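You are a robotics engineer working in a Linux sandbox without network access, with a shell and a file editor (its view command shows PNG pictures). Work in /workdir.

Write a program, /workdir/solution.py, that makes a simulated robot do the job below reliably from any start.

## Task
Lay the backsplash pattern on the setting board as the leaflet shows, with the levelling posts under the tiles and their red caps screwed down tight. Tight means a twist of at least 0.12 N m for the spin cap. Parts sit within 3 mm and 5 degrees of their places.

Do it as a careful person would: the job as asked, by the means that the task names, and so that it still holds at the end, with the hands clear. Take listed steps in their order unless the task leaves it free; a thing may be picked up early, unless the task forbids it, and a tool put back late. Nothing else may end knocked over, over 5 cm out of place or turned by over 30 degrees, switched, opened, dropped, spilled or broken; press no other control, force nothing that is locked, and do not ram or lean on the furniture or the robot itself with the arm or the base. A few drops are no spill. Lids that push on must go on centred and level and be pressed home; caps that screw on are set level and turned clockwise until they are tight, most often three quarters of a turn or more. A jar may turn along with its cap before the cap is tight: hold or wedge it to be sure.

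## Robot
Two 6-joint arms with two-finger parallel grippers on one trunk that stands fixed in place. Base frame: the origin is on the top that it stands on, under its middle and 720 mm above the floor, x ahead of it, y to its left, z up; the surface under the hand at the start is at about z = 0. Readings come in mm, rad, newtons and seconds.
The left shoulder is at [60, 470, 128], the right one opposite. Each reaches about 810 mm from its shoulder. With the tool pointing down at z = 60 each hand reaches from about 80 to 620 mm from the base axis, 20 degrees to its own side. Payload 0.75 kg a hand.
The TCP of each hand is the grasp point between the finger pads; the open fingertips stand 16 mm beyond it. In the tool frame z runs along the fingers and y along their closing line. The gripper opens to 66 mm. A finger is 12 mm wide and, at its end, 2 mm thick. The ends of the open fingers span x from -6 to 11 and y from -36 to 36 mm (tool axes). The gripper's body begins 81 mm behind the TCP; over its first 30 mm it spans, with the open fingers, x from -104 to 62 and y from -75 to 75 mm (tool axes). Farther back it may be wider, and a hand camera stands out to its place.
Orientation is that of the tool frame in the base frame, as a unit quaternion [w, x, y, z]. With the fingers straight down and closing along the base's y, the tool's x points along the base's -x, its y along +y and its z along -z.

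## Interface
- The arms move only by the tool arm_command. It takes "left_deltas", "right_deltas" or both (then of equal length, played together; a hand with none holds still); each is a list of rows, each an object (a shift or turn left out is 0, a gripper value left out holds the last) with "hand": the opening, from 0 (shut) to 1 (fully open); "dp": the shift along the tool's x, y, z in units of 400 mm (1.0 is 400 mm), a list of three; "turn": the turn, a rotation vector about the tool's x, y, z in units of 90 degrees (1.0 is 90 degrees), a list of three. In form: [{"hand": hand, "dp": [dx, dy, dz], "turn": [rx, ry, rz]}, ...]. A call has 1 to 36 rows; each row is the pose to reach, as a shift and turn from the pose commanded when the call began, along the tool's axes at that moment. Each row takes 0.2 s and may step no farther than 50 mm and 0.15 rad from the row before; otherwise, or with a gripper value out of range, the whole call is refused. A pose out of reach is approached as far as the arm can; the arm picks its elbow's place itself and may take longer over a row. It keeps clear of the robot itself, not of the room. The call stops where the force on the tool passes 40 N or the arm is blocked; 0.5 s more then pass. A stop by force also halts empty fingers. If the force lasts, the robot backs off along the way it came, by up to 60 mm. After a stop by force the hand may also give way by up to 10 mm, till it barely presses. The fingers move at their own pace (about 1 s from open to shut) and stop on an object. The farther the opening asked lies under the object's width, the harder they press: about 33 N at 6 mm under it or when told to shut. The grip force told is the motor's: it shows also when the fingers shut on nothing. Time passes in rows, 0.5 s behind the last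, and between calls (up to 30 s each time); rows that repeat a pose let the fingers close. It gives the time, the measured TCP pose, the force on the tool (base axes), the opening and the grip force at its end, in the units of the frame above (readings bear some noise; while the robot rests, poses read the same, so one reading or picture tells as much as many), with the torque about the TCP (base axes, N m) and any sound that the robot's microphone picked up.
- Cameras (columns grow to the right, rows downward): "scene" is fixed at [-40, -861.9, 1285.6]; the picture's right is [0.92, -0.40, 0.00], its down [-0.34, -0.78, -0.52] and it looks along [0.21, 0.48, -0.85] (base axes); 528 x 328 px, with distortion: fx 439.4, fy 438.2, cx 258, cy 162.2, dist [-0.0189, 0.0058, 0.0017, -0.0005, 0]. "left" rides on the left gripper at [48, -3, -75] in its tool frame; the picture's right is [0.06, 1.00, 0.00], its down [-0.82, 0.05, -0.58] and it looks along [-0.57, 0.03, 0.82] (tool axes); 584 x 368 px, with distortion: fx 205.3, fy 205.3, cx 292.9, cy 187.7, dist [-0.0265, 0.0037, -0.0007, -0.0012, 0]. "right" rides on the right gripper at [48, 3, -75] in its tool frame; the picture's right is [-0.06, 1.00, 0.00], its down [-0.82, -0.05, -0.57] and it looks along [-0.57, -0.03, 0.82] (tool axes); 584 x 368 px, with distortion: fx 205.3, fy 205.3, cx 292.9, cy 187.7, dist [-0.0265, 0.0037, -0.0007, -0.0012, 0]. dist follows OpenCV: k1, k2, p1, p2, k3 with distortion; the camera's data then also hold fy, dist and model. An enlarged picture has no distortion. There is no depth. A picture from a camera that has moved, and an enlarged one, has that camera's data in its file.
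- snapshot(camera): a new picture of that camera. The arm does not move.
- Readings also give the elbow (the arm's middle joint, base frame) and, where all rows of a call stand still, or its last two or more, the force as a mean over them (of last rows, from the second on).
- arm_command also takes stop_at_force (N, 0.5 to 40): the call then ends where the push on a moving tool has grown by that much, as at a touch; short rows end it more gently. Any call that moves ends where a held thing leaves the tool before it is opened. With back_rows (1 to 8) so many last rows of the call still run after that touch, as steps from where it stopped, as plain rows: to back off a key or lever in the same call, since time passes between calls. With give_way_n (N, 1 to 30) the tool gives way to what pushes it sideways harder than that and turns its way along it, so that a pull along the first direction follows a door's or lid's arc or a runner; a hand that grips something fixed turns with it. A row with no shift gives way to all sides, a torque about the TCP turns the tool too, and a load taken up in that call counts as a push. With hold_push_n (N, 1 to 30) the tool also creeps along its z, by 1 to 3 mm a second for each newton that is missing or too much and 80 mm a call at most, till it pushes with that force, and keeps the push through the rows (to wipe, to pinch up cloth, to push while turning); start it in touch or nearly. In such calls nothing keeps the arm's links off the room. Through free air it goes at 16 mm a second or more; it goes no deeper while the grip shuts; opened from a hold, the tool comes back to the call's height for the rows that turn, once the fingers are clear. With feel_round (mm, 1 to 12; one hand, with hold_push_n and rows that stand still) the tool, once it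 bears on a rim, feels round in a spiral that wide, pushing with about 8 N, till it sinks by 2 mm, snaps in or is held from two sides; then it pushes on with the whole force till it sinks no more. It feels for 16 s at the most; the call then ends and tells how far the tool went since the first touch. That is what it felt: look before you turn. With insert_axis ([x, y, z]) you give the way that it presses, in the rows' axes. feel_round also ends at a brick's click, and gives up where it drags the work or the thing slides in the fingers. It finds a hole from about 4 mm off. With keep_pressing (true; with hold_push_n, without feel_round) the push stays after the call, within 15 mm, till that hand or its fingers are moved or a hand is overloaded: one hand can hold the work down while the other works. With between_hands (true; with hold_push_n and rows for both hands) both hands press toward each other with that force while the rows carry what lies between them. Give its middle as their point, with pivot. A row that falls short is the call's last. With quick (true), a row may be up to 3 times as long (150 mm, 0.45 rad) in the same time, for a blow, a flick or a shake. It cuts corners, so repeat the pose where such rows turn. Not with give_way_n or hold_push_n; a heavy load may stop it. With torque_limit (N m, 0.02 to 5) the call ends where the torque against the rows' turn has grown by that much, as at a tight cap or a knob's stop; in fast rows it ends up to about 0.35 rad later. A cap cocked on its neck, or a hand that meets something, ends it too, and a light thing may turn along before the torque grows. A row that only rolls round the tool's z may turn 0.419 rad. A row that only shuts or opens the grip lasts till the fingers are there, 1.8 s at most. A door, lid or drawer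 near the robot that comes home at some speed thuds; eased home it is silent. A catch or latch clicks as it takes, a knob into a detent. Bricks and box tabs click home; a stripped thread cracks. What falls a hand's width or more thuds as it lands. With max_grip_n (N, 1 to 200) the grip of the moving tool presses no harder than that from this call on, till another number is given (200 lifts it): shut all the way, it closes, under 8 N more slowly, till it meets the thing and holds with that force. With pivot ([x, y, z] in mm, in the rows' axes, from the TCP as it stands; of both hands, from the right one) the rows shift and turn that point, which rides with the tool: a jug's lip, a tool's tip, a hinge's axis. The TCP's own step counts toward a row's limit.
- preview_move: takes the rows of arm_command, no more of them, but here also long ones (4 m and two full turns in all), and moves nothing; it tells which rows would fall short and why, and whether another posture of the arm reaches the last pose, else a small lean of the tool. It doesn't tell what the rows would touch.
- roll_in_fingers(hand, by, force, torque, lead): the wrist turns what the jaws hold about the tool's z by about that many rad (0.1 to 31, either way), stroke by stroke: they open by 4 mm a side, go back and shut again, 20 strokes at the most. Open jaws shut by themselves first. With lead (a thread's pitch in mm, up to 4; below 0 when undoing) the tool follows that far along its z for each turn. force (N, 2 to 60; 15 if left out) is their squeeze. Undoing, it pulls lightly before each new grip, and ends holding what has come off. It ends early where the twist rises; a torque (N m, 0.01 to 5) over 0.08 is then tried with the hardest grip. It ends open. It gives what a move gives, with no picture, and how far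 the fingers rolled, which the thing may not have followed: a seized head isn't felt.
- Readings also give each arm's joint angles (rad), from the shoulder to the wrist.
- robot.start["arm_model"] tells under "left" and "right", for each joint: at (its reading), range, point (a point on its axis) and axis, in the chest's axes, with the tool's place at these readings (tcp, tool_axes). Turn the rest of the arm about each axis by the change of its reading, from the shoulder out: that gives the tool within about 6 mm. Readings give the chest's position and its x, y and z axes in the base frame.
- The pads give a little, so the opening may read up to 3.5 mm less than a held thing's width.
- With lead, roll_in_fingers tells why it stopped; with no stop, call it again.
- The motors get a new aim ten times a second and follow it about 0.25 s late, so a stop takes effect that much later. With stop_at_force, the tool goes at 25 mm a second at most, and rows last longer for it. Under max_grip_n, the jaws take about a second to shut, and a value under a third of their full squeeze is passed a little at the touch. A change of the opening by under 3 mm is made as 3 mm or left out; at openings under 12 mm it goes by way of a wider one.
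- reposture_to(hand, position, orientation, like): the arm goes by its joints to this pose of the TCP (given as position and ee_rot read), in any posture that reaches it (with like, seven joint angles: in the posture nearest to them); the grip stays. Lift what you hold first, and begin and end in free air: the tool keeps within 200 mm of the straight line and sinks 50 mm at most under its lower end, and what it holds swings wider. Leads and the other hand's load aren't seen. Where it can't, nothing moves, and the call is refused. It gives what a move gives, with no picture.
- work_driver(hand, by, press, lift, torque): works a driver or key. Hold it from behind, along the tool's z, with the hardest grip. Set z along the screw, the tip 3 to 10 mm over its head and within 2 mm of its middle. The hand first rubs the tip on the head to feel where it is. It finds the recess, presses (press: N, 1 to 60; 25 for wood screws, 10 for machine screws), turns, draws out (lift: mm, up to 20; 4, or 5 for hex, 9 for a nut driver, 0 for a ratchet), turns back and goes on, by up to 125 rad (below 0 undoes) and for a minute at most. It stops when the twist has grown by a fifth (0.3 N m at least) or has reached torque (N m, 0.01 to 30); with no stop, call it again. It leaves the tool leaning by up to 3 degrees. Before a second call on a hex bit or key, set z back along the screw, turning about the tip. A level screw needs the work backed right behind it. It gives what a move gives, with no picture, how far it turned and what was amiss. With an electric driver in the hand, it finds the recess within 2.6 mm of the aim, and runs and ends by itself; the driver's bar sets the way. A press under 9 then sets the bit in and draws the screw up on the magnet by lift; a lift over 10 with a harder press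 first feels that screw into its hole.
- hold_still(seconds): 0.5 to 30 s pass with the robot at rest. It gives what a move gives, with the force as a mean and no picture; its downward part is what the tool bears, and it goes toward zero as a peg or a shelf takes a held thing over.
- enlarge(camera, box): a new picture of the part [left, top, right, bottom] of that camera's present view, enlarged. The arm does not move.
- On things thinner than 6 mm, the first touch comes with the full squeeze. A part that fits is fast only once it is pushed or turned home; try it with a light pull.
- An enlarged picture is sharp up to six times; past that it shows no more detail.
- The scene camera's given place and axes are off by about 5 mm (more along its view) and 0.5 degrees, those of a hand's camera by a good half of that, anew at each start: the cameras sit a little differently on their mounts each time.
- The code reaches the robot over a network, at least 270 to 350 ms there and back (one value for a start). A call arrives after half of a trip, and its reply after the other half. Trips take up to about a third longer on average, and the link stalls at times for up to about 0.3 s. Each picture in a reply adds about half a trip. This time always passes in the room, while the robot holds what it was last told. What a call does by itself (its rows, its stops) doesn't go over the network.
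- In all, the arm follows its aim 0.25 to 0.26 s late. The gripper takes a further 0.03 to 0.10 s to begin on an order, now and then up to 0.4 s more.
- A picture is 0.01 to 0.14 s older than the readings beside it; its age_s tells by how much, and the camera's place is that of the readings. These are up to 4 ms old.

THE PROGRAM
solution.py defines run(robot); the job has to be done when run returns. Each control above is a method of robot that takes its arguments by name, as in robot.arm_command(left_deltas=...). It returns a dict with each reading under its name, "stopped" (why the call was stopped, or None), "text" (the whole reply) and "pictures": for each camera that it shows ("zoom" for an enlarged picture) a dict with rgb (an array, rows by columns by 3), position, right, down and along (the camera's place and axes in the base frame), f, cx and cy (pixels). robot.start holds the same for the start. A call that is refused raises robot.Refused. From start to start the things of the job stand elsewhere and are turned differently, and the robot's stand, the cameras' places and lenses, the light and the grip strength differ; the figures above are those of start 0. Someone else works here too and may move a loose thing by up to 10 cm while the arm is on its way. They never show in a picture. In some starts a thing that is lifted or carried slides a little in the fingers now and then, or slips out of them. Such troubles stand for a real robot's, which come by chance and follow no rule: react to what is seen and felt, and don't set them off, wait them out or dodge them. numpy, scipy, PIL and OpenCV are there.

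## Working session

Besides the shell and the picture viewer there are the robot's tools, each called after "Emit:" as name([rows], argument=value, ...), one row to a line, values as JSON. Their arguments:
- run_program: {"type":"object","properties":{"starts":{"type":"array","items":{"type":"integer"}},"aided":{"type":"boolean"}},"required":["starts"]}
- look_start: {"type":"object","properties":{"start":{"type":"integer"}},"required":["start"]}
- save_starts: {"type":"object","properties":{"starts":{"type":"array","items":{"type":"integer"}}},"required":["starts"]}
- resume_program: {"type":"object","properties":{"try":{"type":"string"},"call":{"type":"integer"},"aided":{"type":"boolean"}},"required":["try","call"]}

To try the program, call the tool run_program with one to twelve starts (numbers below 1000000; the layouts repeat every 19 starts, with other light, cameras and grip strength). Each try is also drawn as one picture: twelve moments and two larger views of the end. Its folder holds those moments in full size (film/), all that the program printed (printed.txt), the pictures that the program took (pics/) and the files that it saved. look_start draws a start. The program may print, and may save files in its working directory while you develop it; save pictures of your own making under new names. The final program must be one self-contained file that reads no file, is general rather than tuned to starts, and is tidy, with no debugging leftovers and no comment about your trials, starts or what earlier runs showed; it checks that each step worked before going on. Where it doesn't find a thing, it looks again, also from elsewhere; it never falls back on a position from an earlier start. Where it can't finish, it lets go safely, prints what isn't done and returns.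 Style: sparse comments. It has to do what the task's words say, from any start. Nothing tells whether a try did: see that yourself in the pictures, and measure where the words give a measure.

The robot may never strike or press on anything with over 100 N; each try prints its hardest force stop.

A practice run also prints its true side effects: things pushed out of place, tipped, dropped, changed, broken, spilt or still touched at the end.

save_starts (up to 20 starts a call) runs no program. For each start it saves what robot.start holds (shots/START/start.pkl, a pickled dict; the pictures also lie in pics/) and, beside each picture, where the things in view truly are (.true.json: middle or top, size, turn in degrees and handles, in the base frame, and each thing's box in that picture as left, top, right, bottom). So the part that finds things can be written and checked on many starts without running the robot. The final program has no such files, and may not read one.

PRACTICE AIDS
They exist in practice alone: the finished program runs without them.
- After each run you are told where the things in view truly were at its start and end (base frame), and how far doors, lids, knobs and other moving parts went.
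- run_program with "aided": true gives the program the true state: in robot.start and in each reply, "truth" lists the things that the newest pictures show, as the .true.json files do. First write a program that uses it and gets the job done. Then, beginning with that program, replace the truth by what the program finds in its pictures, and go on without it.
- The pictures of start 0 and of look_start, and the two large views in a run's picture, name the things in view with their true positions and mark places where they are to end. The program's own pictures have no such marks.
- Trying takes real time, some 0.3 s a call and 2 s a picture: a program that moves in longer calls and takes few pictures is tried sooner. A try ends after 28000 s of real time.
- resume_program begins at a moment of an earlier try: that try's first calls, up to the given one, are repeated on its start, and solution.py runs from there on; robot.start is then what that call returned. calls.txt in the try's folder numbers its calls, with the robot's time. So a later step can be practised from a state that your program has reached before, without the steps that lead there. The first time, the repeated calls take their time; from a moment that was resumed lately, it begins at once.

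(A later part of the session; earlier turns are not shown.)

```bash
cd /workdir && cat src/80_job.py src/90_run.py
```

```text
# ---------------------------------------------------------------- the job

# Place, height, yaw and lean of the right hand; mirrored for the left.
SURVEY = ((330, -110, 230, 1.57, 0.3), (350, -130, 230, 1.57, 0), (350, -250, 240, 1.57, 0), (350, -370, 240, 1.57, 0),
          (370, -490, 240, 1.57, 0), (380, -610, 240, 1.57, 0), (440, -420, 240, 0, 0.25), (400, -230, 240, 0, 0.25),
          (300, -330, 240, 0, 0), (190, -200, 240, 0, 0))
SURVEY_SHIFTS = ((0, 0, 0, 0, 0), (45, 40, -30, -0.5, 0), (-45, -40, -30, 0.5, 0))
REST = (260, -560, 240, 0.3)
# Wrist torques that mean a tight cap, allowing for the wrist's own friction: read once, or twice in a row.
TIGHT, TIGHT_TWICE = 0.33, 0.25


def close_up(arm, shape, T, margin=12.0):
    """An enlarged picture of the place where a part should be."""
    here = arm.foresee(arm.tool)
    uv = here.pixels(apply(T, box(*(shape.size[:2] + 2 * margin), 0, shape.size[2])))
    low, high = np.clip([uv.min(0) - 4, uv.max(0) + 4], 0, (here.width - 1, here.height - 1))
    return arm.look([*low, *high] if (high - low).min() > 20 else None)


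def pads_square(held):
    """The pose in the tool's frame that a part takes once the pads have closed on it."""
    y = np.array([0.0, np.sign(held[1, 1]), 0.0])
    z = held[:3, 2] * (1, 0, 1) / np.hypot(held[0, 2], held[2, 2])
    return pose(np.c_[np.cross(y, z), y, z], held[:3, 3] * (1, 0, 1))


def levelled(T, z=0.0):
    return flat(*T[:2, 3], z, yaw_of(T))


class Job:
    def __init__(self, robot):
        self.robot, self.arms = robot, [Arm(robot, name) for name in ('right', 'left')]
        self.board = max((seek_board(arm.wide) for arm in self.arms), key=lambda found: found[1])[0]
        self.loose, self.laid = [], {}
        self.out, self.surveys = set(self.arms), 0

    # -- getting about

    def things(self, without=None):
        return fixtures(self.board) + [(part.shape, part.pose) for part in [*self.loose, *self.laid.values()] if part is not without]

    def terrain(self, without=None, near=None):
        return Terrain(self.board, self.things(without) + [(SPACERS, self.board)], near)

    def go(self, arm, goal, **options):
        for least in (0, 130, 170):
            done = all(arm.move(T, **options) for T in route(arm, goal, self.terrain(), least))
            shift, turn = np.linalg.norm(arm.miss(goal).reshape(2, 3), axis=1)
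            if done or (shift < 6 and turn < 0.05):
                return
            say('  go stopped', extra(arm))
            if shift < 40:
                break
        raise Blocked('the %s hand did not get where it should' % arm.name)

    def park(self, arm):
        if arm in self.out:
            self.go(arm, mirrored(arm, *REST), hand=OPEN)
            self.out.discard(arm)

    def travel(self, arm, goal, **options):
        for other in self.arms:
            if other is not arm:
                self.park(other)
        self.out.add(arm)
        self.go(arm, goal, **options)

    def visit(self, arm, goal):
        """Brings the empty hand to a pose to look from, if it can."""
        try:
            self.travel(arm, goal, hand=OPEN)
        except Blocked:
            return False
        return True

    def rise(self, arm, height=HOVER):
        here = arm.tool
        for dz, speed in ((10, 4), (height, 14)):
            arm.move(within_reach(arm, raised(here, dz), 0.2), speed)

    # -- finding things

    def get_bearings(self):
        """Calibrates both arms on the board and finds the parts."""
        boards, views = [], []
        for arm in self.arms:
            sightings = []
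            for dx, dy, *rest in CALIBRATION:
                if self.visit(arm, within_reach(arm, mirrored(arm, self.board[0, 3] + dx, SIDE[arm.name] * self.board[1, 3] + dy, *rest))):
                    sightings.append(Sighting(arm.look()))
            sightings = [sighting for sighting in sightings if sighting.good]
            if len(sightings) < 4:
                raise Trouble('the setting board was not found')
            boards.append(calibrate(arm, sightings))
            say('calibrated', arm.name, len(sightings), arm.offset * 57.3, boards[-1][:3, 3])
            self.board = levelled(boards[0], BED_HEIGHT)
            arm.base = self.board @ inv(boards[-1])
            views += self.views_from(arm, SURVEY)
        self.board = flat(*np.mean([T[:2, 3] for T in boards], axis=0), BED_HEIGHT, np.mean([yaw_of(T) for T in boards]))
        for arm, T in zip(self.arms, boards):
            arm.base = self.board @ inv(T)
        for view in views:
            view.locate()
        self.take_stock(views)

    def views_from(self, arm, stations):
        return [arm.look() for station in stations if self.visit(arm, within_reach(arm, mirrored(arm, *station)))]

    def survey(self, near=None):
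        """Looks over the table anew, all of it or the part near a point; each full round looks from other places."""
        self.surveys += near is None
        views, stations = [], np.add(SURVEY, SURVEY_SHIFTS[self.surveys % 3 if near is None else 0])
        for arm in sorted(self.arms, key=lambda arm: arm not in self.out):
            spots = [apply(mirrored(arm, *station), (-10, 0, station[2]))[:2] for station in stations]
            views += self.views_from(arm, [s for s, spot in zip(stations, spots) if near is None or np.linalg.norm(spot - near) < 240])
        self.take_stock(views, near)

    def take_stock(self, views, near=None):
        x, y = self.board[:2, 3]
        low, high = np.array([40, y - 640]), np.array([x + 420, y + 640])
        if near is not None:
            low, high = np.maximum(low, near - 230), np.minimum(high, near + 230)
        kept = [part for part in self.loose if part.astray or (near is not None and np.linalg.norm(part.at - near) >= 160)]
        fixed = fixtures(self.board) + [(part.shape, part.pose) for part in [*self.laid.values(), *kept] if part.astray]
        found = [part for part in find_parts(views, Grid(low, high, 1.5), fixed) if near is None or np.linalg.norm(part.at - near) < 160]
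        found = distinct(found + kept, 0.0)
        self.loose = [part for kind in KINDS for part in [part for part in found if part.kind == kind][:self.wanted(kind)]]
        say('stock', near, len(self.loose), [(p.kind[:2], *p.at.astype(int).tolist(), round(float(p.score), 2)) for p in self.loose])

    def wanted(self, kind):
        return STOCK[kind] - sum(part.kind == kind for part in self.laid.values())

    def views_round(self, arm, shape, T, height, margin, count, views=()):
        """Close-ups of a place from as many sides, each well away from those before."""
        views, terrain, stations = list(views), self.terrain(), []
        top = max(T[2, 3] + height, terrain.under(T[:3, 3], 50) + 34)
        outline = apply(T, underside(shape) + UP * shape.size[2])
        for yaw in yaw_of(arm.tool) + np.radians(np.arange(0, 360, 20)):
            station = within_reach(arm, pointing_down((*T[:2, 3], top), yaw))
            q = arm.joints(station)
            if q is not None and foot_room(arm, q) > 12 and terrain.room(apply(station, BODY), 16) > 16:
                view = arm.foresee(station)
                stations.append((view, sample(view.clear(), view.pixels(outline), True).mean(), q[5]))

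        def merit(station):
            view, shown, wrist = station
            apart = min([np.linalg.norm((view.eye - other.eye)[:2]) for other in views] + [90])
            return shown + apart / 90 - 0.06 * abs(wrist - arm.q[5])

        while stations and len(views) < count:
            best = stations.pop(int(np.argmax([merit(station) for station in stations])))
            if self.visit(arm, best[0].tool):
                views.append(close_up(arm, shape, T, margin))
        return views

    def search(self, part, views, guess, radius, span, place):
        """Finds how a part has come to lie, within a radius and a span of degrees of the guess."""
        shape = part.shape
        step = 1.5 if radius < 20 else 2.5
        turns = steps(span, np.degrees(2.6 * step / np.hypot(*shape.size[:2]))) if shape.period else [0.0]
        poses = variants(levelled(guess), x=steps(radius, step), y=steps(radius, step), yaw=turns)
        poses = self.terrain(part, guess[:2, 3]).resting(shape, poses)
        if shape is TRIM and radius < 20:
            poses = poses[np.abs(poses[:, 2, 1]) < 0.08]  # The ribs hide its foot; its height tells if it rides on one.
        if shape is CAP and np.linalg.norm(place[:2, 3] - guess[:2, 3]) < radius:
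            poses = np.r_[poses, variants(flat(*place[:3, 3], yaw_of(guess)), x=steps(2, 2), y=steps(2, 2), z=np.arange(0, 14, 1.5))]
        limits = spread(1.0, 0.8, 1.2, 1.2 if shape.period else 0.1)
        T, share = locate(views, shape, poses, part.colour, limits, likely=guess if radius < 20 else None) if views else (guess, 0.0)
        say('  search', radius, len(views), 'share %.2f' % share, untwist(inv(guess) @ T) * DEG, 'z %.1f' % T[2, 3])
        self.robot.note('search', part.kind, T, share, guess, radius, span, len(views), part.colour, job_state(self))
        if share > 0.55:
            part.pose, part.score = T if T[2, 3] > 2.5 or tilt_of(T) > 0.05 else levelled(T), 2.0
        return share > 0.55

    def find_again(self, arm, part, guess, place):
        """Finds a part that has fallen or been pushed away, and counts it among the loose ones."""
        if part in self.loose:
            self.loose.remove(part)
        for height, radius, span in ((85, 55, 30), (135, 90, 90)):
            guess = levelled(guess, self.terrain().under(guess[:3, 3]))
            views = self.views_round(arm, part.shape, guess, height, radius, 3)
            if self.search(part, views, guess, radius, min(span, np.degrees(part.shape.period) / 2), place):
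                self.loose.append(part)
                return
        self.survey()
        if sum(other.kind == part.kind for other in self.loose) < self.wanted(part.kind):
            raise Trouble('a %s was lost' % part.shape.name)

    def inspect(self, arm, part):
        """Measures a part that lies under the hand; tells whether it is there."""
        view = close_up(arm, part.shape, part.pose)
        blockers = [] if part.astray else [(shape, T) for shape, T in self.things(part) if shape is BOARD or shape is CAP]
        slack = 0.8 if part.astray else 2.5
        limits = spread(slack, 0.3, 0.1, 1.6 * slack if part.shape.period else 0.1)
        turns = (0, np.pi / 2) if part.shape is POST and not part.astray else (0,)
        fits = [fit_part([view], part.shape, part.pose @ flat(0, 0, 0, turn), limits, blockers) for turn in turns]
        T, share, _ = max(fits, key=lambda fit: fit[2])
        say('  inspect', 'share %.2f' % share, untwist(inv(part.pose) @ T) * DEG)
        self.robot.note('inspect', part.kind, T, share)
        colour = face_colour(view, part.shape, T, view.clear())
        if share < (0.5 if part.astray else 0.6) or colour is None:
            return False
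        part.pose, part.score, part.colour = T if part.astray else levelled(T), 2.0, colour
        return True

    def in_hand(self, arm):
        """Measures how the held part sits in the fingers, where it may have slid."""
        part = arm.load
        view = close_up(arm, part.shape, arm.tool @ part.held, 11)
        before, limits = view.tool @ part.held, np.r_[1.0, 0.3, 0.8, np.radians([0.3, 1.2, 0.3])]
        best, most = before, 0.55
        for pitches in ([0.0], steps(15, 3)):
            poses = variants(before, x=steps(11, 1.3), z=np.arange(-10, 4.5, 1.3), pitch=pitches)
            T, share = locate([view], part.shape, poses, part.colour, limits, likely=before, count=4)
            if share > most:
                best, most = T, share + 0.05
            if share > 0.75:
                break
        say('  in hand', 'share %.2f' % share, untwist(inv(before) @ best) * DEG, arm.opening)
        self.robot.note('hand', part.kind, best, share, part.held)
        part.held = inv(view.tool) @ best

    # -- handling

    def plan(self, kind, place):
        """The part to fetch, its grasp, the grasp at the far end, and whether that end is its place."""
        shape, parts = KINDS[kind], [part for part in self.loose if part.kind == kind]
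        gives = releases(shape, place, self.setting(place, parts), ways_to_hold(self.arms, shape, LEANS[:1 if shape is CAP else 7]))
        choices = []
        for part in [part for part in parts if part.astray] or parts:
            takes = grasps(shape, part.pose, self.terrain(part, part.at), ways_to_hold(self.arms, shape), FITS, ROLLS[shape], part.failed)
            choices.append((best_pair({way: take for way, take in takes.items() if not take.roll}, gives), part, takes))
        for (cost, take, give), part, takes in sorted(choices, key=lambda choice: choice[0][0]):
            relay = best_relay(shape, takes, gives, self.terrain(part)) if cost > 5 else (np.inf, None, None)
            if relay[0] + 4 < cost:
                return part, relay[1], relay[2], False
            if take is not None:
                return part, take, give, True
        return None

    def setting(self, place, without=()):
        """What the fingers must keep off at a place; the joints between the tiles have room for them."""
        parts = [part for part in self.laid.values() if part.shape in (POST, CAP)]
        parts += [part for part in self.loose if not (part.astray and part in without)]
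        return Terrain(self.board, fixtures(self.board) + [(part.shape, part.pose) for part in parts], place[:2, 3])

    def pick(self, part, grasp, place):
        """Takes the part up, if it still lies as the grasp expects."""
        arm, shape, before = grasp.arm, part.shape, part.pose
        self.travel(arm, raised(grasp.pose @ grasp.tool, HOVER), hand=grasp.opening)
        if not self.inspect(arm, part):
            if part.astray:
                part.failed.append(grasp)
                self.find_again(arm, part, part.pose, place)
            else:
                self.survey(part.at)
            return False
        moved = apply(part.pose, underside(shape)) - apply(before, underside(shape))
        if np.linalg.norm(moved, axis=1).max() > 1.5 + 0.7 * abs(grasp.margin):
            return False
        lying = part.pose @ inv(before) @ grasp.pose
        tool = lying @ grasp.tool
        above = lying @ flat(0, 0, (11 if shape is POST else shape.size[2]) + 5 - apply(grasp.tool, FINGERTIPS)[2]) @ grasp.tool
        arm.move(above, 12)
        arm.settle(above, max(grasp.slack / 4, 0.4), 2.0, 3 if grasp.slack > 3 else 6)
        if np.linalg.norm(arm.miss(above)[:3]) < grasp.slack + 4:
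            arm.move(tool, 4)
            arm.settle(tool, 2.0, 0.8, 5)
        down = arm.miss(tool)[2] > -2.5
        say('  pick miss', arm.miss(tool)[:3])
        if down:
            arm.grip(0.0)
        say('  gripped', arm.opening)
        if not down or abs(arm.opening + 0.7 - shape.width) > min(3.5, shape.width / 2):
            arm.grip(grasp.opening)
            self.rise(arm)
            part.failed.append(grasp)
            return False
        self.loose.remove(part)
        arm.load, part.pose, part.held = part, lying, pads_square(inv(arm.tool) @ lying)
        self.rise(arm)
        self.in_hand(arm)
        return True

    def carry(self, arm, T):
        """Brings the held part over a pose and checks how it is held."""
        self.travel(arm, within_reach(arm, raised(T, HOVER) @ inv(arm.load.held), 0.25), speed=26)
        self.in_hand(arm)

    def let_go(self, arm, play):
        part = arm.load
        part.pose = arm.tool @ part.held
        self.loose.append(part)
        arm.grip(part.shape.width + play)
        self.rise(arm)

    def set_down(self, arm, spot):
        """Puts the held part down on a free spot."""
        part = arm.load
        self.carry(arm, spot)
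        arm.move(raised(spot, 16) @ inv(part.held), 12)
        self.in_hand(arm)
        tool = spot @ inv(part.held)
        arm.move(raised(tool, -1), 4)
        arm.settle(raised(tool, -0.5), 5.0, 1.0, 2)
        reached = flat(*-arm.miss(tool)[:2]) @ spot
        self.let_go(arm, 8)
        part.pose = reached

    def lay(self, arm, place):
        """Sets the held part into its place on the board and looks how it has come to lie."""
        part = arm.load
        self.carry(arm, place)
        if self.setting(place).room(apply(place @ inv(part.held), finger_points(arm.opening + 3)), 1) < -1.5:
            raise Blocked('the fingers have no room at the place')
        {POST: self.set_post, CAP: self.set_cap}.get(part.shape, self.set_tile)(arm, part, place)
        self.let_go(arm, 10 if part.shape in (POST, CAP) else 2)
        self.check(arm, part, place)

    def check(self, arm, part, place):
        guess = flat(*place[:3, 3], yaw_of(part.pose) if part.shape is CAP else yaw_of(place))
        arm.grip(OPEN)
        views = self.views_round(arm, part.shape, guess, HOVER + 20, 14, 2, [close_up(arm, part.shape, guess, 14)])
        if not self.search(part, views, guess, 9, 8, place):
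            self.find_again(arm, part, guess, place)
        say('  sits', part.sits_at(place))

    def set_tile(self, arm, part, place):
        shift, turn = dodge(inv(self.board) @ place, part.shape)

        def at(height, away):
            return flat(*self.board[:3, 0] * shift * away) @ place @ flat(0, 0, height, turn * away) @ inv(part.held)

        if shift or turn:
            arm.move(at(39, 2.5), 8)
            arm.settle(at(39, 2.5), 1.3, 3.0, 2)
        for _ in range(3):
            arm.move(at(17, 2.0), 8)
            self.in_hand(arm)
            arm.settle(at(17, 2.0), 1.2, 3.0, 3)
            arm.move(at(9, 1.0), 5)
            arm.settle(at(9, 1.0), 0.8, 2.0, 2)
            arm.move(at(5, 0.4), 3)
            arm.settle(at(5, 0.4), 0.6, 1.5, 4)
            say('  tile miss', arm.miss(at(5, 0.4))[:3])
            arm.move(at(-1.5, 0.3), 3)
            say('  tile down', arm.miss(at(0, 0)) * DEG)
            if arm.miss(at(0, 0))[2] > -2.4:
                break

    def set_post(self, arm, part, place):
        for _ in range(3):
            arm.move(raised(place, 16) @ inv(part.held), 10)
            self.in_hand(arm)
            tool = place @ inv(part.held)
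            for height, speed in ((8.5, 5), (5, 2)):
                arm.move(raised(tool, height), speed)
                arm.settle(raised(tool, height), 0.35, 1.2 if height > 6 else 2.5, 6)
                say('  post miss', height, arm.miss(raised(tool, height))[:3])
            arm.move(raised(tool, -1), 2)
            say('  post down', arm.miss(tool) * DEG)
            if arm.miss(tool)[2] > -2.0:
                break

    def set_cap(self, arm, part, place):
        for _ in range(3):
            arm.move(raised(place, 32) @ inv(part.held), 10)
            self.in_hand(arm)
            tool = place @ inv(part.held)
            arm.move(raised(tool, 25), 5)
            arm.settle(raised(tool, 25), 0.7, 2.0, 4)
            arm.move(raised(tool, 4), 4)
            say('  cap down', arm.miss(tool) * DEG)
            if arm.miss(tool)[2] > -13:
                return
        raise Blocked('the cap does not go onto the stem')

    def stroke(self, arm, T):
        """Turns the cap held at T clockwise as far as the wrist allows; tells whether it has come tight."""
        creeps, firm = 0, False
        while arm.wrist < (2.9 if creeps else 2.5) and np.hypot(*arm.miss(T)[:2]) < 3.5 and arm.opening > 21:
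            if creeps:
                arm.roll(0.05, 0.05)
                say('    creep %.2f %.3f %.2f' % (arm.wrist, SIDE[arm.name] * arm.lag[5], arm.torque), extra(arm))
                held_back = SIDE[arm.name] * arm.lag[5] > 0.035
                if held_back and arm.torque >= (TIGHT_TWICE if firm else TIGHT):
                    return True
                creeps, firm = creeps - 1, held_back and arm.torque >= TIGHT_TWICE
            elif not arm.roll(min(2.7 - arm.wrist, 2.65), 0.075, torque_limit=0.12) or arm.torque > 0.18:
                creeps = 10
        return False

    def screw(self, arm, cap, place):
        """Screws a cap that is on its stem down tight, gripping it anew on its flats for each stroke."""
        def hold(heading):
            return pointing_down(place[:3, 3] + UP * 34, heading)

        starts = [hold(yaw_of(cap.pose) + eighth * np.pi / 4) for eighth in range(8)]
        starts = [(SIDE[arm.name] * q[5], T) for T in starts for q in [arm.joints(T)] if q is not None and abs(q[5]) < 2.75]
        T = min(starts, key=lambda start: start[0])[1]
        self.travel(arm, within_reach(arm, raised(T, HOVER), 0.25), hand=42)
        for _ in range(9):
            arm.move(T, 8)
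            arm.settle(T, 0.7, 1.5, 3)
            arm.grip(0.0)
            arm.move(raised(T, -4), 3)
            tight = self.stroke(arm, T)
            say('  stroke', tight, 'wrist %.2f' % arm.wrist, arm.miss(T)[:3], arm.opening)
            arm.grip(42)
            cap.pose = flat(*cap.pose[:3, 3], yaw_of(arm.tool))
            if tight:
                break
            arm.roll(-np.floor((arm.wrist + 2.75) / (np.pi / 4)) * np.pi / 4, 0.4)
            T = hold(yaw_of(arm.tool) + np.pi)
        arm.roll(-0.5 * arm.wrist, 0.4)
        self.rise(arm)
        return tight

    def tighten(self, cap, place):
        """Tells whether the cap is tight and down on the tiles; if not, it has come off its stem."""
        able = [arm for arm in self.arms if arm.joints(pointing_down(place[:3, 3] + UP * 50, 0), 0.35) is not None] or self.arms
        arm = min(able, key=lambda arm: np.linalg.norm(shoulder(arm.name) - place[:3, 3]) - 40 * (arm in self.out))
        for _ in range(3):
            tight = self.screw(arm, cap, place)
            self.check(arm, cap, place)
            if not cap.sits_at(place) or (tight and cap.pose[2, 3] < place[2, 3] + 1.0):
                return cap.sits_at(place)
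        raise Trouble('a cap could not be screwed down tight')

    def fetch(self, kind, place):
        """Takes a part one leg of the way to its place."""
        plan = self.plan(kind, place)
        if plan is None:
            if self.surveys > 5:
                raise Trouble('no %s was found that a hand can take' % KINDS[kind].name)
            return self.survey()
        part, take, give, direct = plan
        say('%.0f' % max(arm.reply['time_s'] for arm in self.arms), kind, part.at.astype(int), take.arm.name, take.way[1:], take.roll, 'play', round(take.opening - part.shape.width), take.slack, take.margin, 'cost %.1f' % take.cost, 'to', give.pose[:2, 3].astype(int), direct)
        try:
            if self.pick(part, take, place):
                (self.lay if direct else self.set_down)(take.arm, give.pose)
        except Blocked as trouble:
            say('  BLOCKED', trouble)
            part.failed.append(take)
            if take.arm.load:
                self.set_down(take.arm, part.pose)

    def after_slip(self, place):
        """Finds the part that has fallen, and looks after the bare posts that it may have struck."""
        arm = next(arm for arm in self.arms if arm.load)
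        part, arm.load = arm.load, None
        now, back = arm.tool @ part.held, (arm.tool_at(arm.before) - arm.tool) @ part.held[:, 3]
        guess = flat(*back[:2] * min(0.5, 25 / (np.linalg.norm(back) + 1e-6))) @ now
        say('  SLIP', now[:3, 3], back[:3], extra(arm))
        self.rise(arm, 25)
        self.find_again(arm, part, guess, place)
        for number, post in list(self.laid.items()):
            bare = not any(other is not post and other.covers(post.at) for other in self.laid.values())
            if post.shape is POST and bare and part.astray and part.covers(post.at, 25) and not part.covers(post.at, 12):
                self.loose.append(self.laid.pop(number))
                self.check(arm, post, self.place(number))

    def place(self, number):
        return self.board @ seat(*PATTERN[number])

    def advance(self, number):
        """Does the next thing that a step of the leaflet needs."""
        kind, place = PATTERN[number][0], self.place(number)
        part = next((part for part in self.loose if part.kind == kind and part.sits_at(place)), None)
        try:
            if part is None:
                self.fetch(kind, place)
            elif part.shape is not CAP or self.tighten(part, place):
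                self.loose.remove(part)
                self.laid[number] = part
        except Slipped:
            self.after_slip(place)

    @property
    def undone(self):
        return [number for number in range(len(PATTERN)) if number not in self.laid]

    def lay_pattern(self):
        tries = Counter()
        while self.undone:
            number = self.undone[0]
            tries[number] += 1
            if tries[number] > 20:
                raise Trouble('%s could not be brought into its place' % label(number))
            checkpoint(self)
            self.advance(number)

    def withdraw(self, arm):
        """Puts down what the hand still holds and takes it clear of the work."""
        with suppress(Trouble):
            if arm.load:
                self.set_down(arm, arm.load.pose)
        with suppress(Trouble):
            if arm.load:
                foot = apply(arm.tool @ arm.load.held, underside(arm.load.shape))
                arm.move(raised(arm.tool, -self.terrain().room(foot, 0)), 8)
        with suppress(Trouble):
            if arm.opening < OPEN - 20 or arm.load:
                arm.grip(arm.opening + 8)
                self.rise(arm)
            self.park(arm)


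def run(robot):
    job = Job(robot)
    try:
        job.get_bearings()
        job.lay_pattern()
    except Exception as trouble:
        say(_tb.format_exc())
        print('Stopped: %s.' % trouble)
        print('Not done: %s.' % ', '.join(label(number) for number in job.undone))
    for arm in job.arms:
        job.withdraw(arm)
```

```bash
cd /workdir && cat src/70_plan.py src/75_pattern.py
```

```text
# ---------------------------------------------------------------- planning

FINGERTIPS = np.array([2.7, 0.0, 16.0])
LEANS = (0.0, 0.12, -0.12, 0.24, -0.24, 0.36, -0.36, 0.48, 0.6)
HOVER = 48.0
# Height of the fingertips and the places along the part where it may be taken. At the first, the camera sees both its ends.
HOLDS = {LONG: (3.5, (-8, 0, 10, -22, 22, -36, 36, -42, 42)), SQUARE: (3.5, (0, 12, -12, 17, -17)),
         TRIM: (4.0, (-20, -34, -48, 0, 25, 48)), CAP: (16.0, (-FINGERTIPS[0],)), POST: (4.5, (0,))}
# Sideways leans for parts that lie too far off, or too near the arm's foot, to be taken squarely.
ROLLS = {LONG: (0, 0.12, -0.12), SQUARE: (0, 0.12, -0.12), TRIM: (0, 0.12, -0.12, 0.24, -0.24), CAP: (0,),
         POST: (0, 0.15, -0.15, 0.3, -0.3, 0.42, -0.42)}
# Ways to fit the fingers round a part: their play, shift to one side, rise, the margin that they need and the cost.
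FITS = ([(14, 0, 0, 8, 0.0), (14, 0, 0, 2, 1.5), (8, 0, 0, 2, 3.0)]
        + [(play, aside, rise, 0, 5.0 + 0.3 * rise ** 2 + cost) for rise in (0, 1.5, 3, 4.5, 5.8)
           for play, aside, cost in ((8, 0, 0), (14, 5.5, 1), (14, -5.5, 1), (4, 0, 2))]
        + [(4, 0, 2, -2, 22.0)])
FITS.sort(key=lambda fit: fit[-1])


def block(x, y, z, step=12.0):
    return np.stack(np.meshgrid(*(np.linspace(a, b, int((b - a) / step) + 2) for a, b in (x, y)), z), -1).reshape(-1, 3)


# Rail, bracket, camera and wrist of the gripper.
BODY = np.concatenate([block((-18, 18), (-75, 75), (-73, -101)), block((-118, -35), (-22, 22), (-97, -140)),
                       block((38, 62), (-9, 9), (-73, -95)), block((-40, 40), (-40, 40), (-130, -220), 30.0)])
HULL = np.r_[BODY, finger(-1, OPEN), finger(1, OPEN)]


def foot_room(arm, q):
    """How far the hand stays outside the zone round the arm's own foot that the robot will not enter."""
    X = apply(forward(arm.name, q + SAG), HULL)
    return np.maximum(np.linalg.norm((X - shoulder(arm.name))[:, :2], axis=1) - 110.6, X[:, 2] - 90.3).min()


@lru_cache(maxsize=64)
def finger_points(opening):
    rings = np.r_[np.linspace(*FINGER[:2], 15), np.linspace(*FINGER[1:3], 4), FINGER[3:]]
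    return np.array([(x, side * (opening / 2 + y), z) for z, x0, x1, thick in rings
                     for side in (-1, 1) for y in (0, thick) for x in np.linspace(x0, x1, 6)])


def underside(shape):
    half = shape.size[:2] / 2
    return block((-half[0], half[0]), (-half[1], half[1]), (0.0,), 7.0)


class Terrain(Grid):
    """Heights of all that stands on the table, or finely of the part of it round a point."""

    def __init__(self, board, things, near=None):
        super().__init__(*(((-200, -950), (950, 950), 2.0) if near is None else (near - 200, near + 200, 0.5)))
        height, self.grown = np.zeros(self.shape, np.float32), {}
        self.fill(height, apply(board, BOARD.solids[0].corners), BED_HEIGHT)
        for x, y in RECESSES:
            self.fill(height, apply(board @ flat(x, y), box(31, 25, 0, 0)), BED_HEIGHT - 3)
        solids = [apply(T, solid.corners) for shape, T in things if shape not in (EASEL, BOARD) for solid in shape.solids]
        for corners in sorted(solids, key=lambda corners: corners[:, 2].max()):
            self.fill(height, corners, float(corners[:, 2].max()))
        depth = (self.xy - board[:2, 3]) @ board[:2, 0] - EASEL_FRONT
        self.grown[0] = np.where(self.cover([(EASEL, board)]), 10 + EASEL_SLOPE * depth, height).astype(np.float32)

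    def under(self, points, margin=0):
        """Greatest height within margin mm of each point."""
        if margin not in self.grown:
            disc = cv2.getStructuringElement(cv2.MORPH_ELLIPSE, (2 * int(abs(margin) / self.cell) + 1,) * 2)
            self.grown[margin] = (cv2.dilate if margin > 0 else cv2.erode)(self.grown[0], disc)
        cells = np.clip(np.round((points[..., :2] - self.low) / self.cell).astype(int), 0, np.array(self.shape) - 1)
        return self.grown[margin][cells[..., 0], cells[..., 1]]

    def room(self, points, margin):
        return (points[:, 2] - self.under(points, margin)).min()

    def resting(self, shape, poses):
        """The level poses lowered and tilted until the part's foot bears on the terrain."""
        half = shape.size[:2] / 2 - 0.6
        foot = block((-half[0], half[0]), (-half[1], half[1]), (0.0,), 2.2)[:, :2]
        if shape is CAP:
            foot = foot[np.abs(np.linalg.norm(foot, axis=1) - 17) < 1.3]
        else:
            foot = foot[(np.abs(foot) > half - 0.1).any(1) | (np.arange(len(foot)) % 23 == 0)]
        ground = self.under(foot @ poses[:, :2, :2].transpose(0, 2, 1) + poses[:, None, :2, 3])
        foot, slopes = foot.astype(np.float32), np.zeros((len(poses), 2), np.float32)
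        for softness in np.geomspace(5, 0.12, 22, dtype=np.float32):
            gaps = ground - slopes @ foot.T
            bearing = np.exp(np.maximum(gaps - gaps.max(1, keepdims=True), -20 * softness) / softness)
            slopes += 1.2 * softness * (bearing @ foot) / bearing.sum(1, keepdims=True) / np.square(half, dtype=np.float32)
        rested = poses.copy()
        rested[:, 2, 3] = (ground - slopes @ foot.T).max(1)
        tilts = np.c_[slopes[:, 1], -slopes[:, 0], np.zeros(len(poses))]
        rested[:, :3, :3] = poses[:, :3, :3] @ Rotation.from_rotvec(np.arcsin(np.clip(tilts, -0.7, 0.7))).as_matrix()
        return rested


class Grasp:
    """An arm's way to hold a part that lies at a pose; tool is the hand's pose in the part's frame."""

    def __init__(self, shape, T, way, turn, roll):
        self.way, self.roll = way, roll
        self.arm, shift, lean = way
        self.pose = T @ flat(0, 0, 0, turn)
        height, shifts = HOLDS[shape]
        middle, overhang = shape.size[2] / 2, (shape.size[1] - shape.width) / 2
        tips = pointing_down((shift, 0, height + 3 * abs(lean) - middle), 0, lean)
        self.tool = pose(rot(0, roll), UP * (middle + overhang * abs(roll))) @ tips @ flat(*-FINGERTIPS)
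        self.opening = shape.width + shape.size[2] * abs(roll)
        self.cost = abs(shift - shifts[0]) / 12 + 12 * lean ** 2 + 2 * abs(lean) + (4 + 20 * abs(roll) if roll else 0)
        self.slack = self.margin = None

    def fit(self, terrain, fits):
        """Takes the first of the fits that leaves the fingers room; tells whether there is one."""
        for play, aside, rise, margin, cost in fits:
            tool = flat(0, aside, rise) @ self.tool
            if terrain.room(apply(self.pose @ tool, finger_points(self.opening + play)), margin) > 0.4:
                self.tool, self.slack, self.margin = tool, play / 2 - abs(aside), margin
                self.opening += play
                self.cost += cost
                return True
        return False

    def likeness(self, other):
        gap = untwist(inv(other.pose @ other.tool) @ self.pose @ self.tool) / (30, 30, 30, 0.35, 0.35, 0.35)
        return np.exp(-gap @ gap) * (self.arm is other.arm)


def ways_to_hold(arms, shape, leans=LEANS):
    return [(arm, shift, lean) for arm in arms for shift in HOLDS[shape][1] for lean in leans]


def grasps(shape, T, terrain, ways, fits=FITS, rolls=(0,), failed=()):
    """The cheapest grasp of a part at T, for each way to hold it that can be reached and leaves room."""
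    found = {}
    for way, roll, turn in product(ways, rolls, np.arange(0, 2 * np.pi - 0.01, shape.period or np.pi / 8)):
        arm = way[0]
        if np.linalg.norm((T[:3, 3] - shoulder(arm.name))[:2]) > 660 + 230 * np.hypot(way[2], roll):
            continue
        grasp = Grasp(shape, T, way, turn, roll)
        if way in found and found[way].cost <= grasp.cost:
            continue
        tool = grasp.pose @ grasp.tool
        high = arm.joints(raised(tool, HOVER), 0.35)
        low = None if high is None else arm.joints(tool)
        if low is None or terrain.room(apply(tool, BODY), 8) < 6:
            continue
        room = min(foot_room(arm, low), foot_room(arm, high))
        if room > -6 and grasp.fit(terrain, fits):
            grasp.cost += 3 * (terrain.room(apply(tool, BODY), 16) < 14) + 0.1 * max(15 - room, 0) ** 2
            grasp.cost += 4 * max(0.85 - high[2], 0) + 0.08 * low[5] ** 2 + 2 * max(abs(low[5]) - 2.6, 0)
            grasp.cost += sum(6 * grasp.likeness(other) for other in failed)
            if way not in found or grasp.cost < found[way].cost:
                found[way] = grasp
    return found


def releases(shape, T, terrain, ways):
    return grasps(shape, T, terrain, ways, [(4, 0, 0, 2, 0.0)])


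def best_pair(takes, gives):
    pairs = [(takes[way].cost + gives[way].cost, takes[way], gives[way]) for way in takes if way in gives]
    return min(pairs, key=lambda pair: pair[0], default=(np.inf, None, None))


def cheapest(found, count):
    return sorted(found, key=lambda way: found[way].cost)[:count]


def best_relay(shape, takes, gives, terrain):
    """Cost and first leg of the best way to put a part down on a free spot and take it up anew."""
    if not takes or not gives:
        return np.inf, None, None
    ends = [shoulder(cheapest(found, 1)[0][0].name)[:2] for found in (takes, gives)]
    spots = np.dstack(np.meshgrid(np.arange(110, 560, 12), np.arange(-420, 421, 12))).reshape(-1, 2)
    spots = spots[np.argsort(np.max([np.abs(np.linalg.norm(spots - end, axis=1) - 400) for end in ends], axis=0))]
    footprint, best, tried = underside(shape), (np.inf, None, None), 0
    for spot in spots[terrain.under(spots, 16) == 0]:
        for yaw in np.arange(0, shape.period or 0.1, np.pi / 12):
            T = flat(*spot, 0, yaw)
            if terrain.room(apply(T, footprint), 8) >= 0:
                cost, take, give = best_pair(takes, grasps(shape, T, terrain, cheapest(takes, 5), FITS[:3]))
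                if cost < best[0]:
                    cost += best_pair(grasps(shape, T, terrain, cheapest(gives, 6), FITS[:3]), gives)[0]
                    best = min(best, (cost + (terrain.room(apply(T, footprint), 16) < 0), take, give), key=lambda pair: pair[0])
                tried += 1
        if tried > (150 if best[1] else 2000):
            break
    return best


def route(arm, goal, terrain, least=0):
    """Poses that lead the hand, with what it holds, to the goal clear of the terrain and at least so high."""
    low = finger_points(arm.opening)
    if arm.load:
        low = np.r_[low, apply(arm.load.held, underside(arm.load.shape))]

    def room(q):
        T = arm.tool_at(q)
        return np.array([min(terrain.room(apply(T, low), 8), terrain.room(apply(T, BODY), 16) - 4), foot_room(arm, q)])

    def drawn(T, height, share):
        T = flat(*((shoulder(arm.name) - T[:3, 3]) * (share, share, 0))) @ raised(T, max(height - T[2, 3], 0))
        return within_reach(arm, T, 0.3)

    start, end = arm.tool, arm.joints(goal, 0.2)
    if end is None:
        raise Blocked('a pose is out of reach')
    enough = np.min([(14.0, 10.0), room(arm.q) - 2, room(end) - 2], axis=0)
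    for height, share in [(0, 0)] + [(height, share) for share in (0, 0.15, 0.3, -0.5) for height in (85, 105, 130, 170, 230)]:
        stops = [(drawn(T, height, share), T) for T in (start, goal)]
        stops = [stop for stop, T in stops if np.linalg.norm((stop - T)[:3, 3]) > 3] + [goal]
        joints = [arm.q] + [arm.joints(T, 0.2) for T in stops]
        if height >= least and all(q is not None for q in joints) and all(
                (room(q) >= enough).all() for a, b in zip(joints, joints[1:]) for q in arm.path(a, b, 10.0)):
            return stops
    raise Blocked('no free way for the %s hand' % arm.name)

# The leaflet's steps: kind of part and its place on the board.
PATTERN = ([('post', x, y) for x, y in RECESSES]
           + [('trim', 79.5, 66.25), ('trim', 79.5, -66.25)]
           + [('green', 41.5, 79.5), ('orange', 41.5, 0.0), ('white', 41.5, -79.5)]
           + [('blue', -11.5, 106.0), ('white', -11.5, 26.5), ('green', -11.5, -79.5)]
           + [('white', -64.5, 79.5), ('green', -64.5, -26.5), ('orange', -64.5, -106.0)]
           + [('cap', x, y) for x, y in RECESSES])
SEAT_HEIGHT = {'post': -3.0, 'cap': 12.0}


def label(number):
    kind, x, y = PATTERN[number]
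    colour = '' if kind in KINDS[kind].name else kind + ' '
    return 'the %s%s at (%d, %d) on the board' % (colour, KINDS[kind].name, x, y)


def seat(kind, x, y):
    """A part's final pose in the board's frame."""
    return flat(x, y, SEAT_HEIGHT.get(kind, 0.0), np.pi / 2)


def dodge(place, shape):
    """Shift across the row and turn that keep a tile 1 mm farther off the posts beside its place on the board."""
    beside = [(y - place[1, 3], np.sign(place[0, 3] - x)) for x, y in RECESSES
              if abs(x - place[0, 3]) < 30 and abs(y - place[1, 3]) < shape.size[0] / 2 + 8]
    if len(beside) == 2:
        return 0.0, -beside[0][1] / beside[0][0]
    return (beside[0][1] if beside else 0.0), 0.0
```

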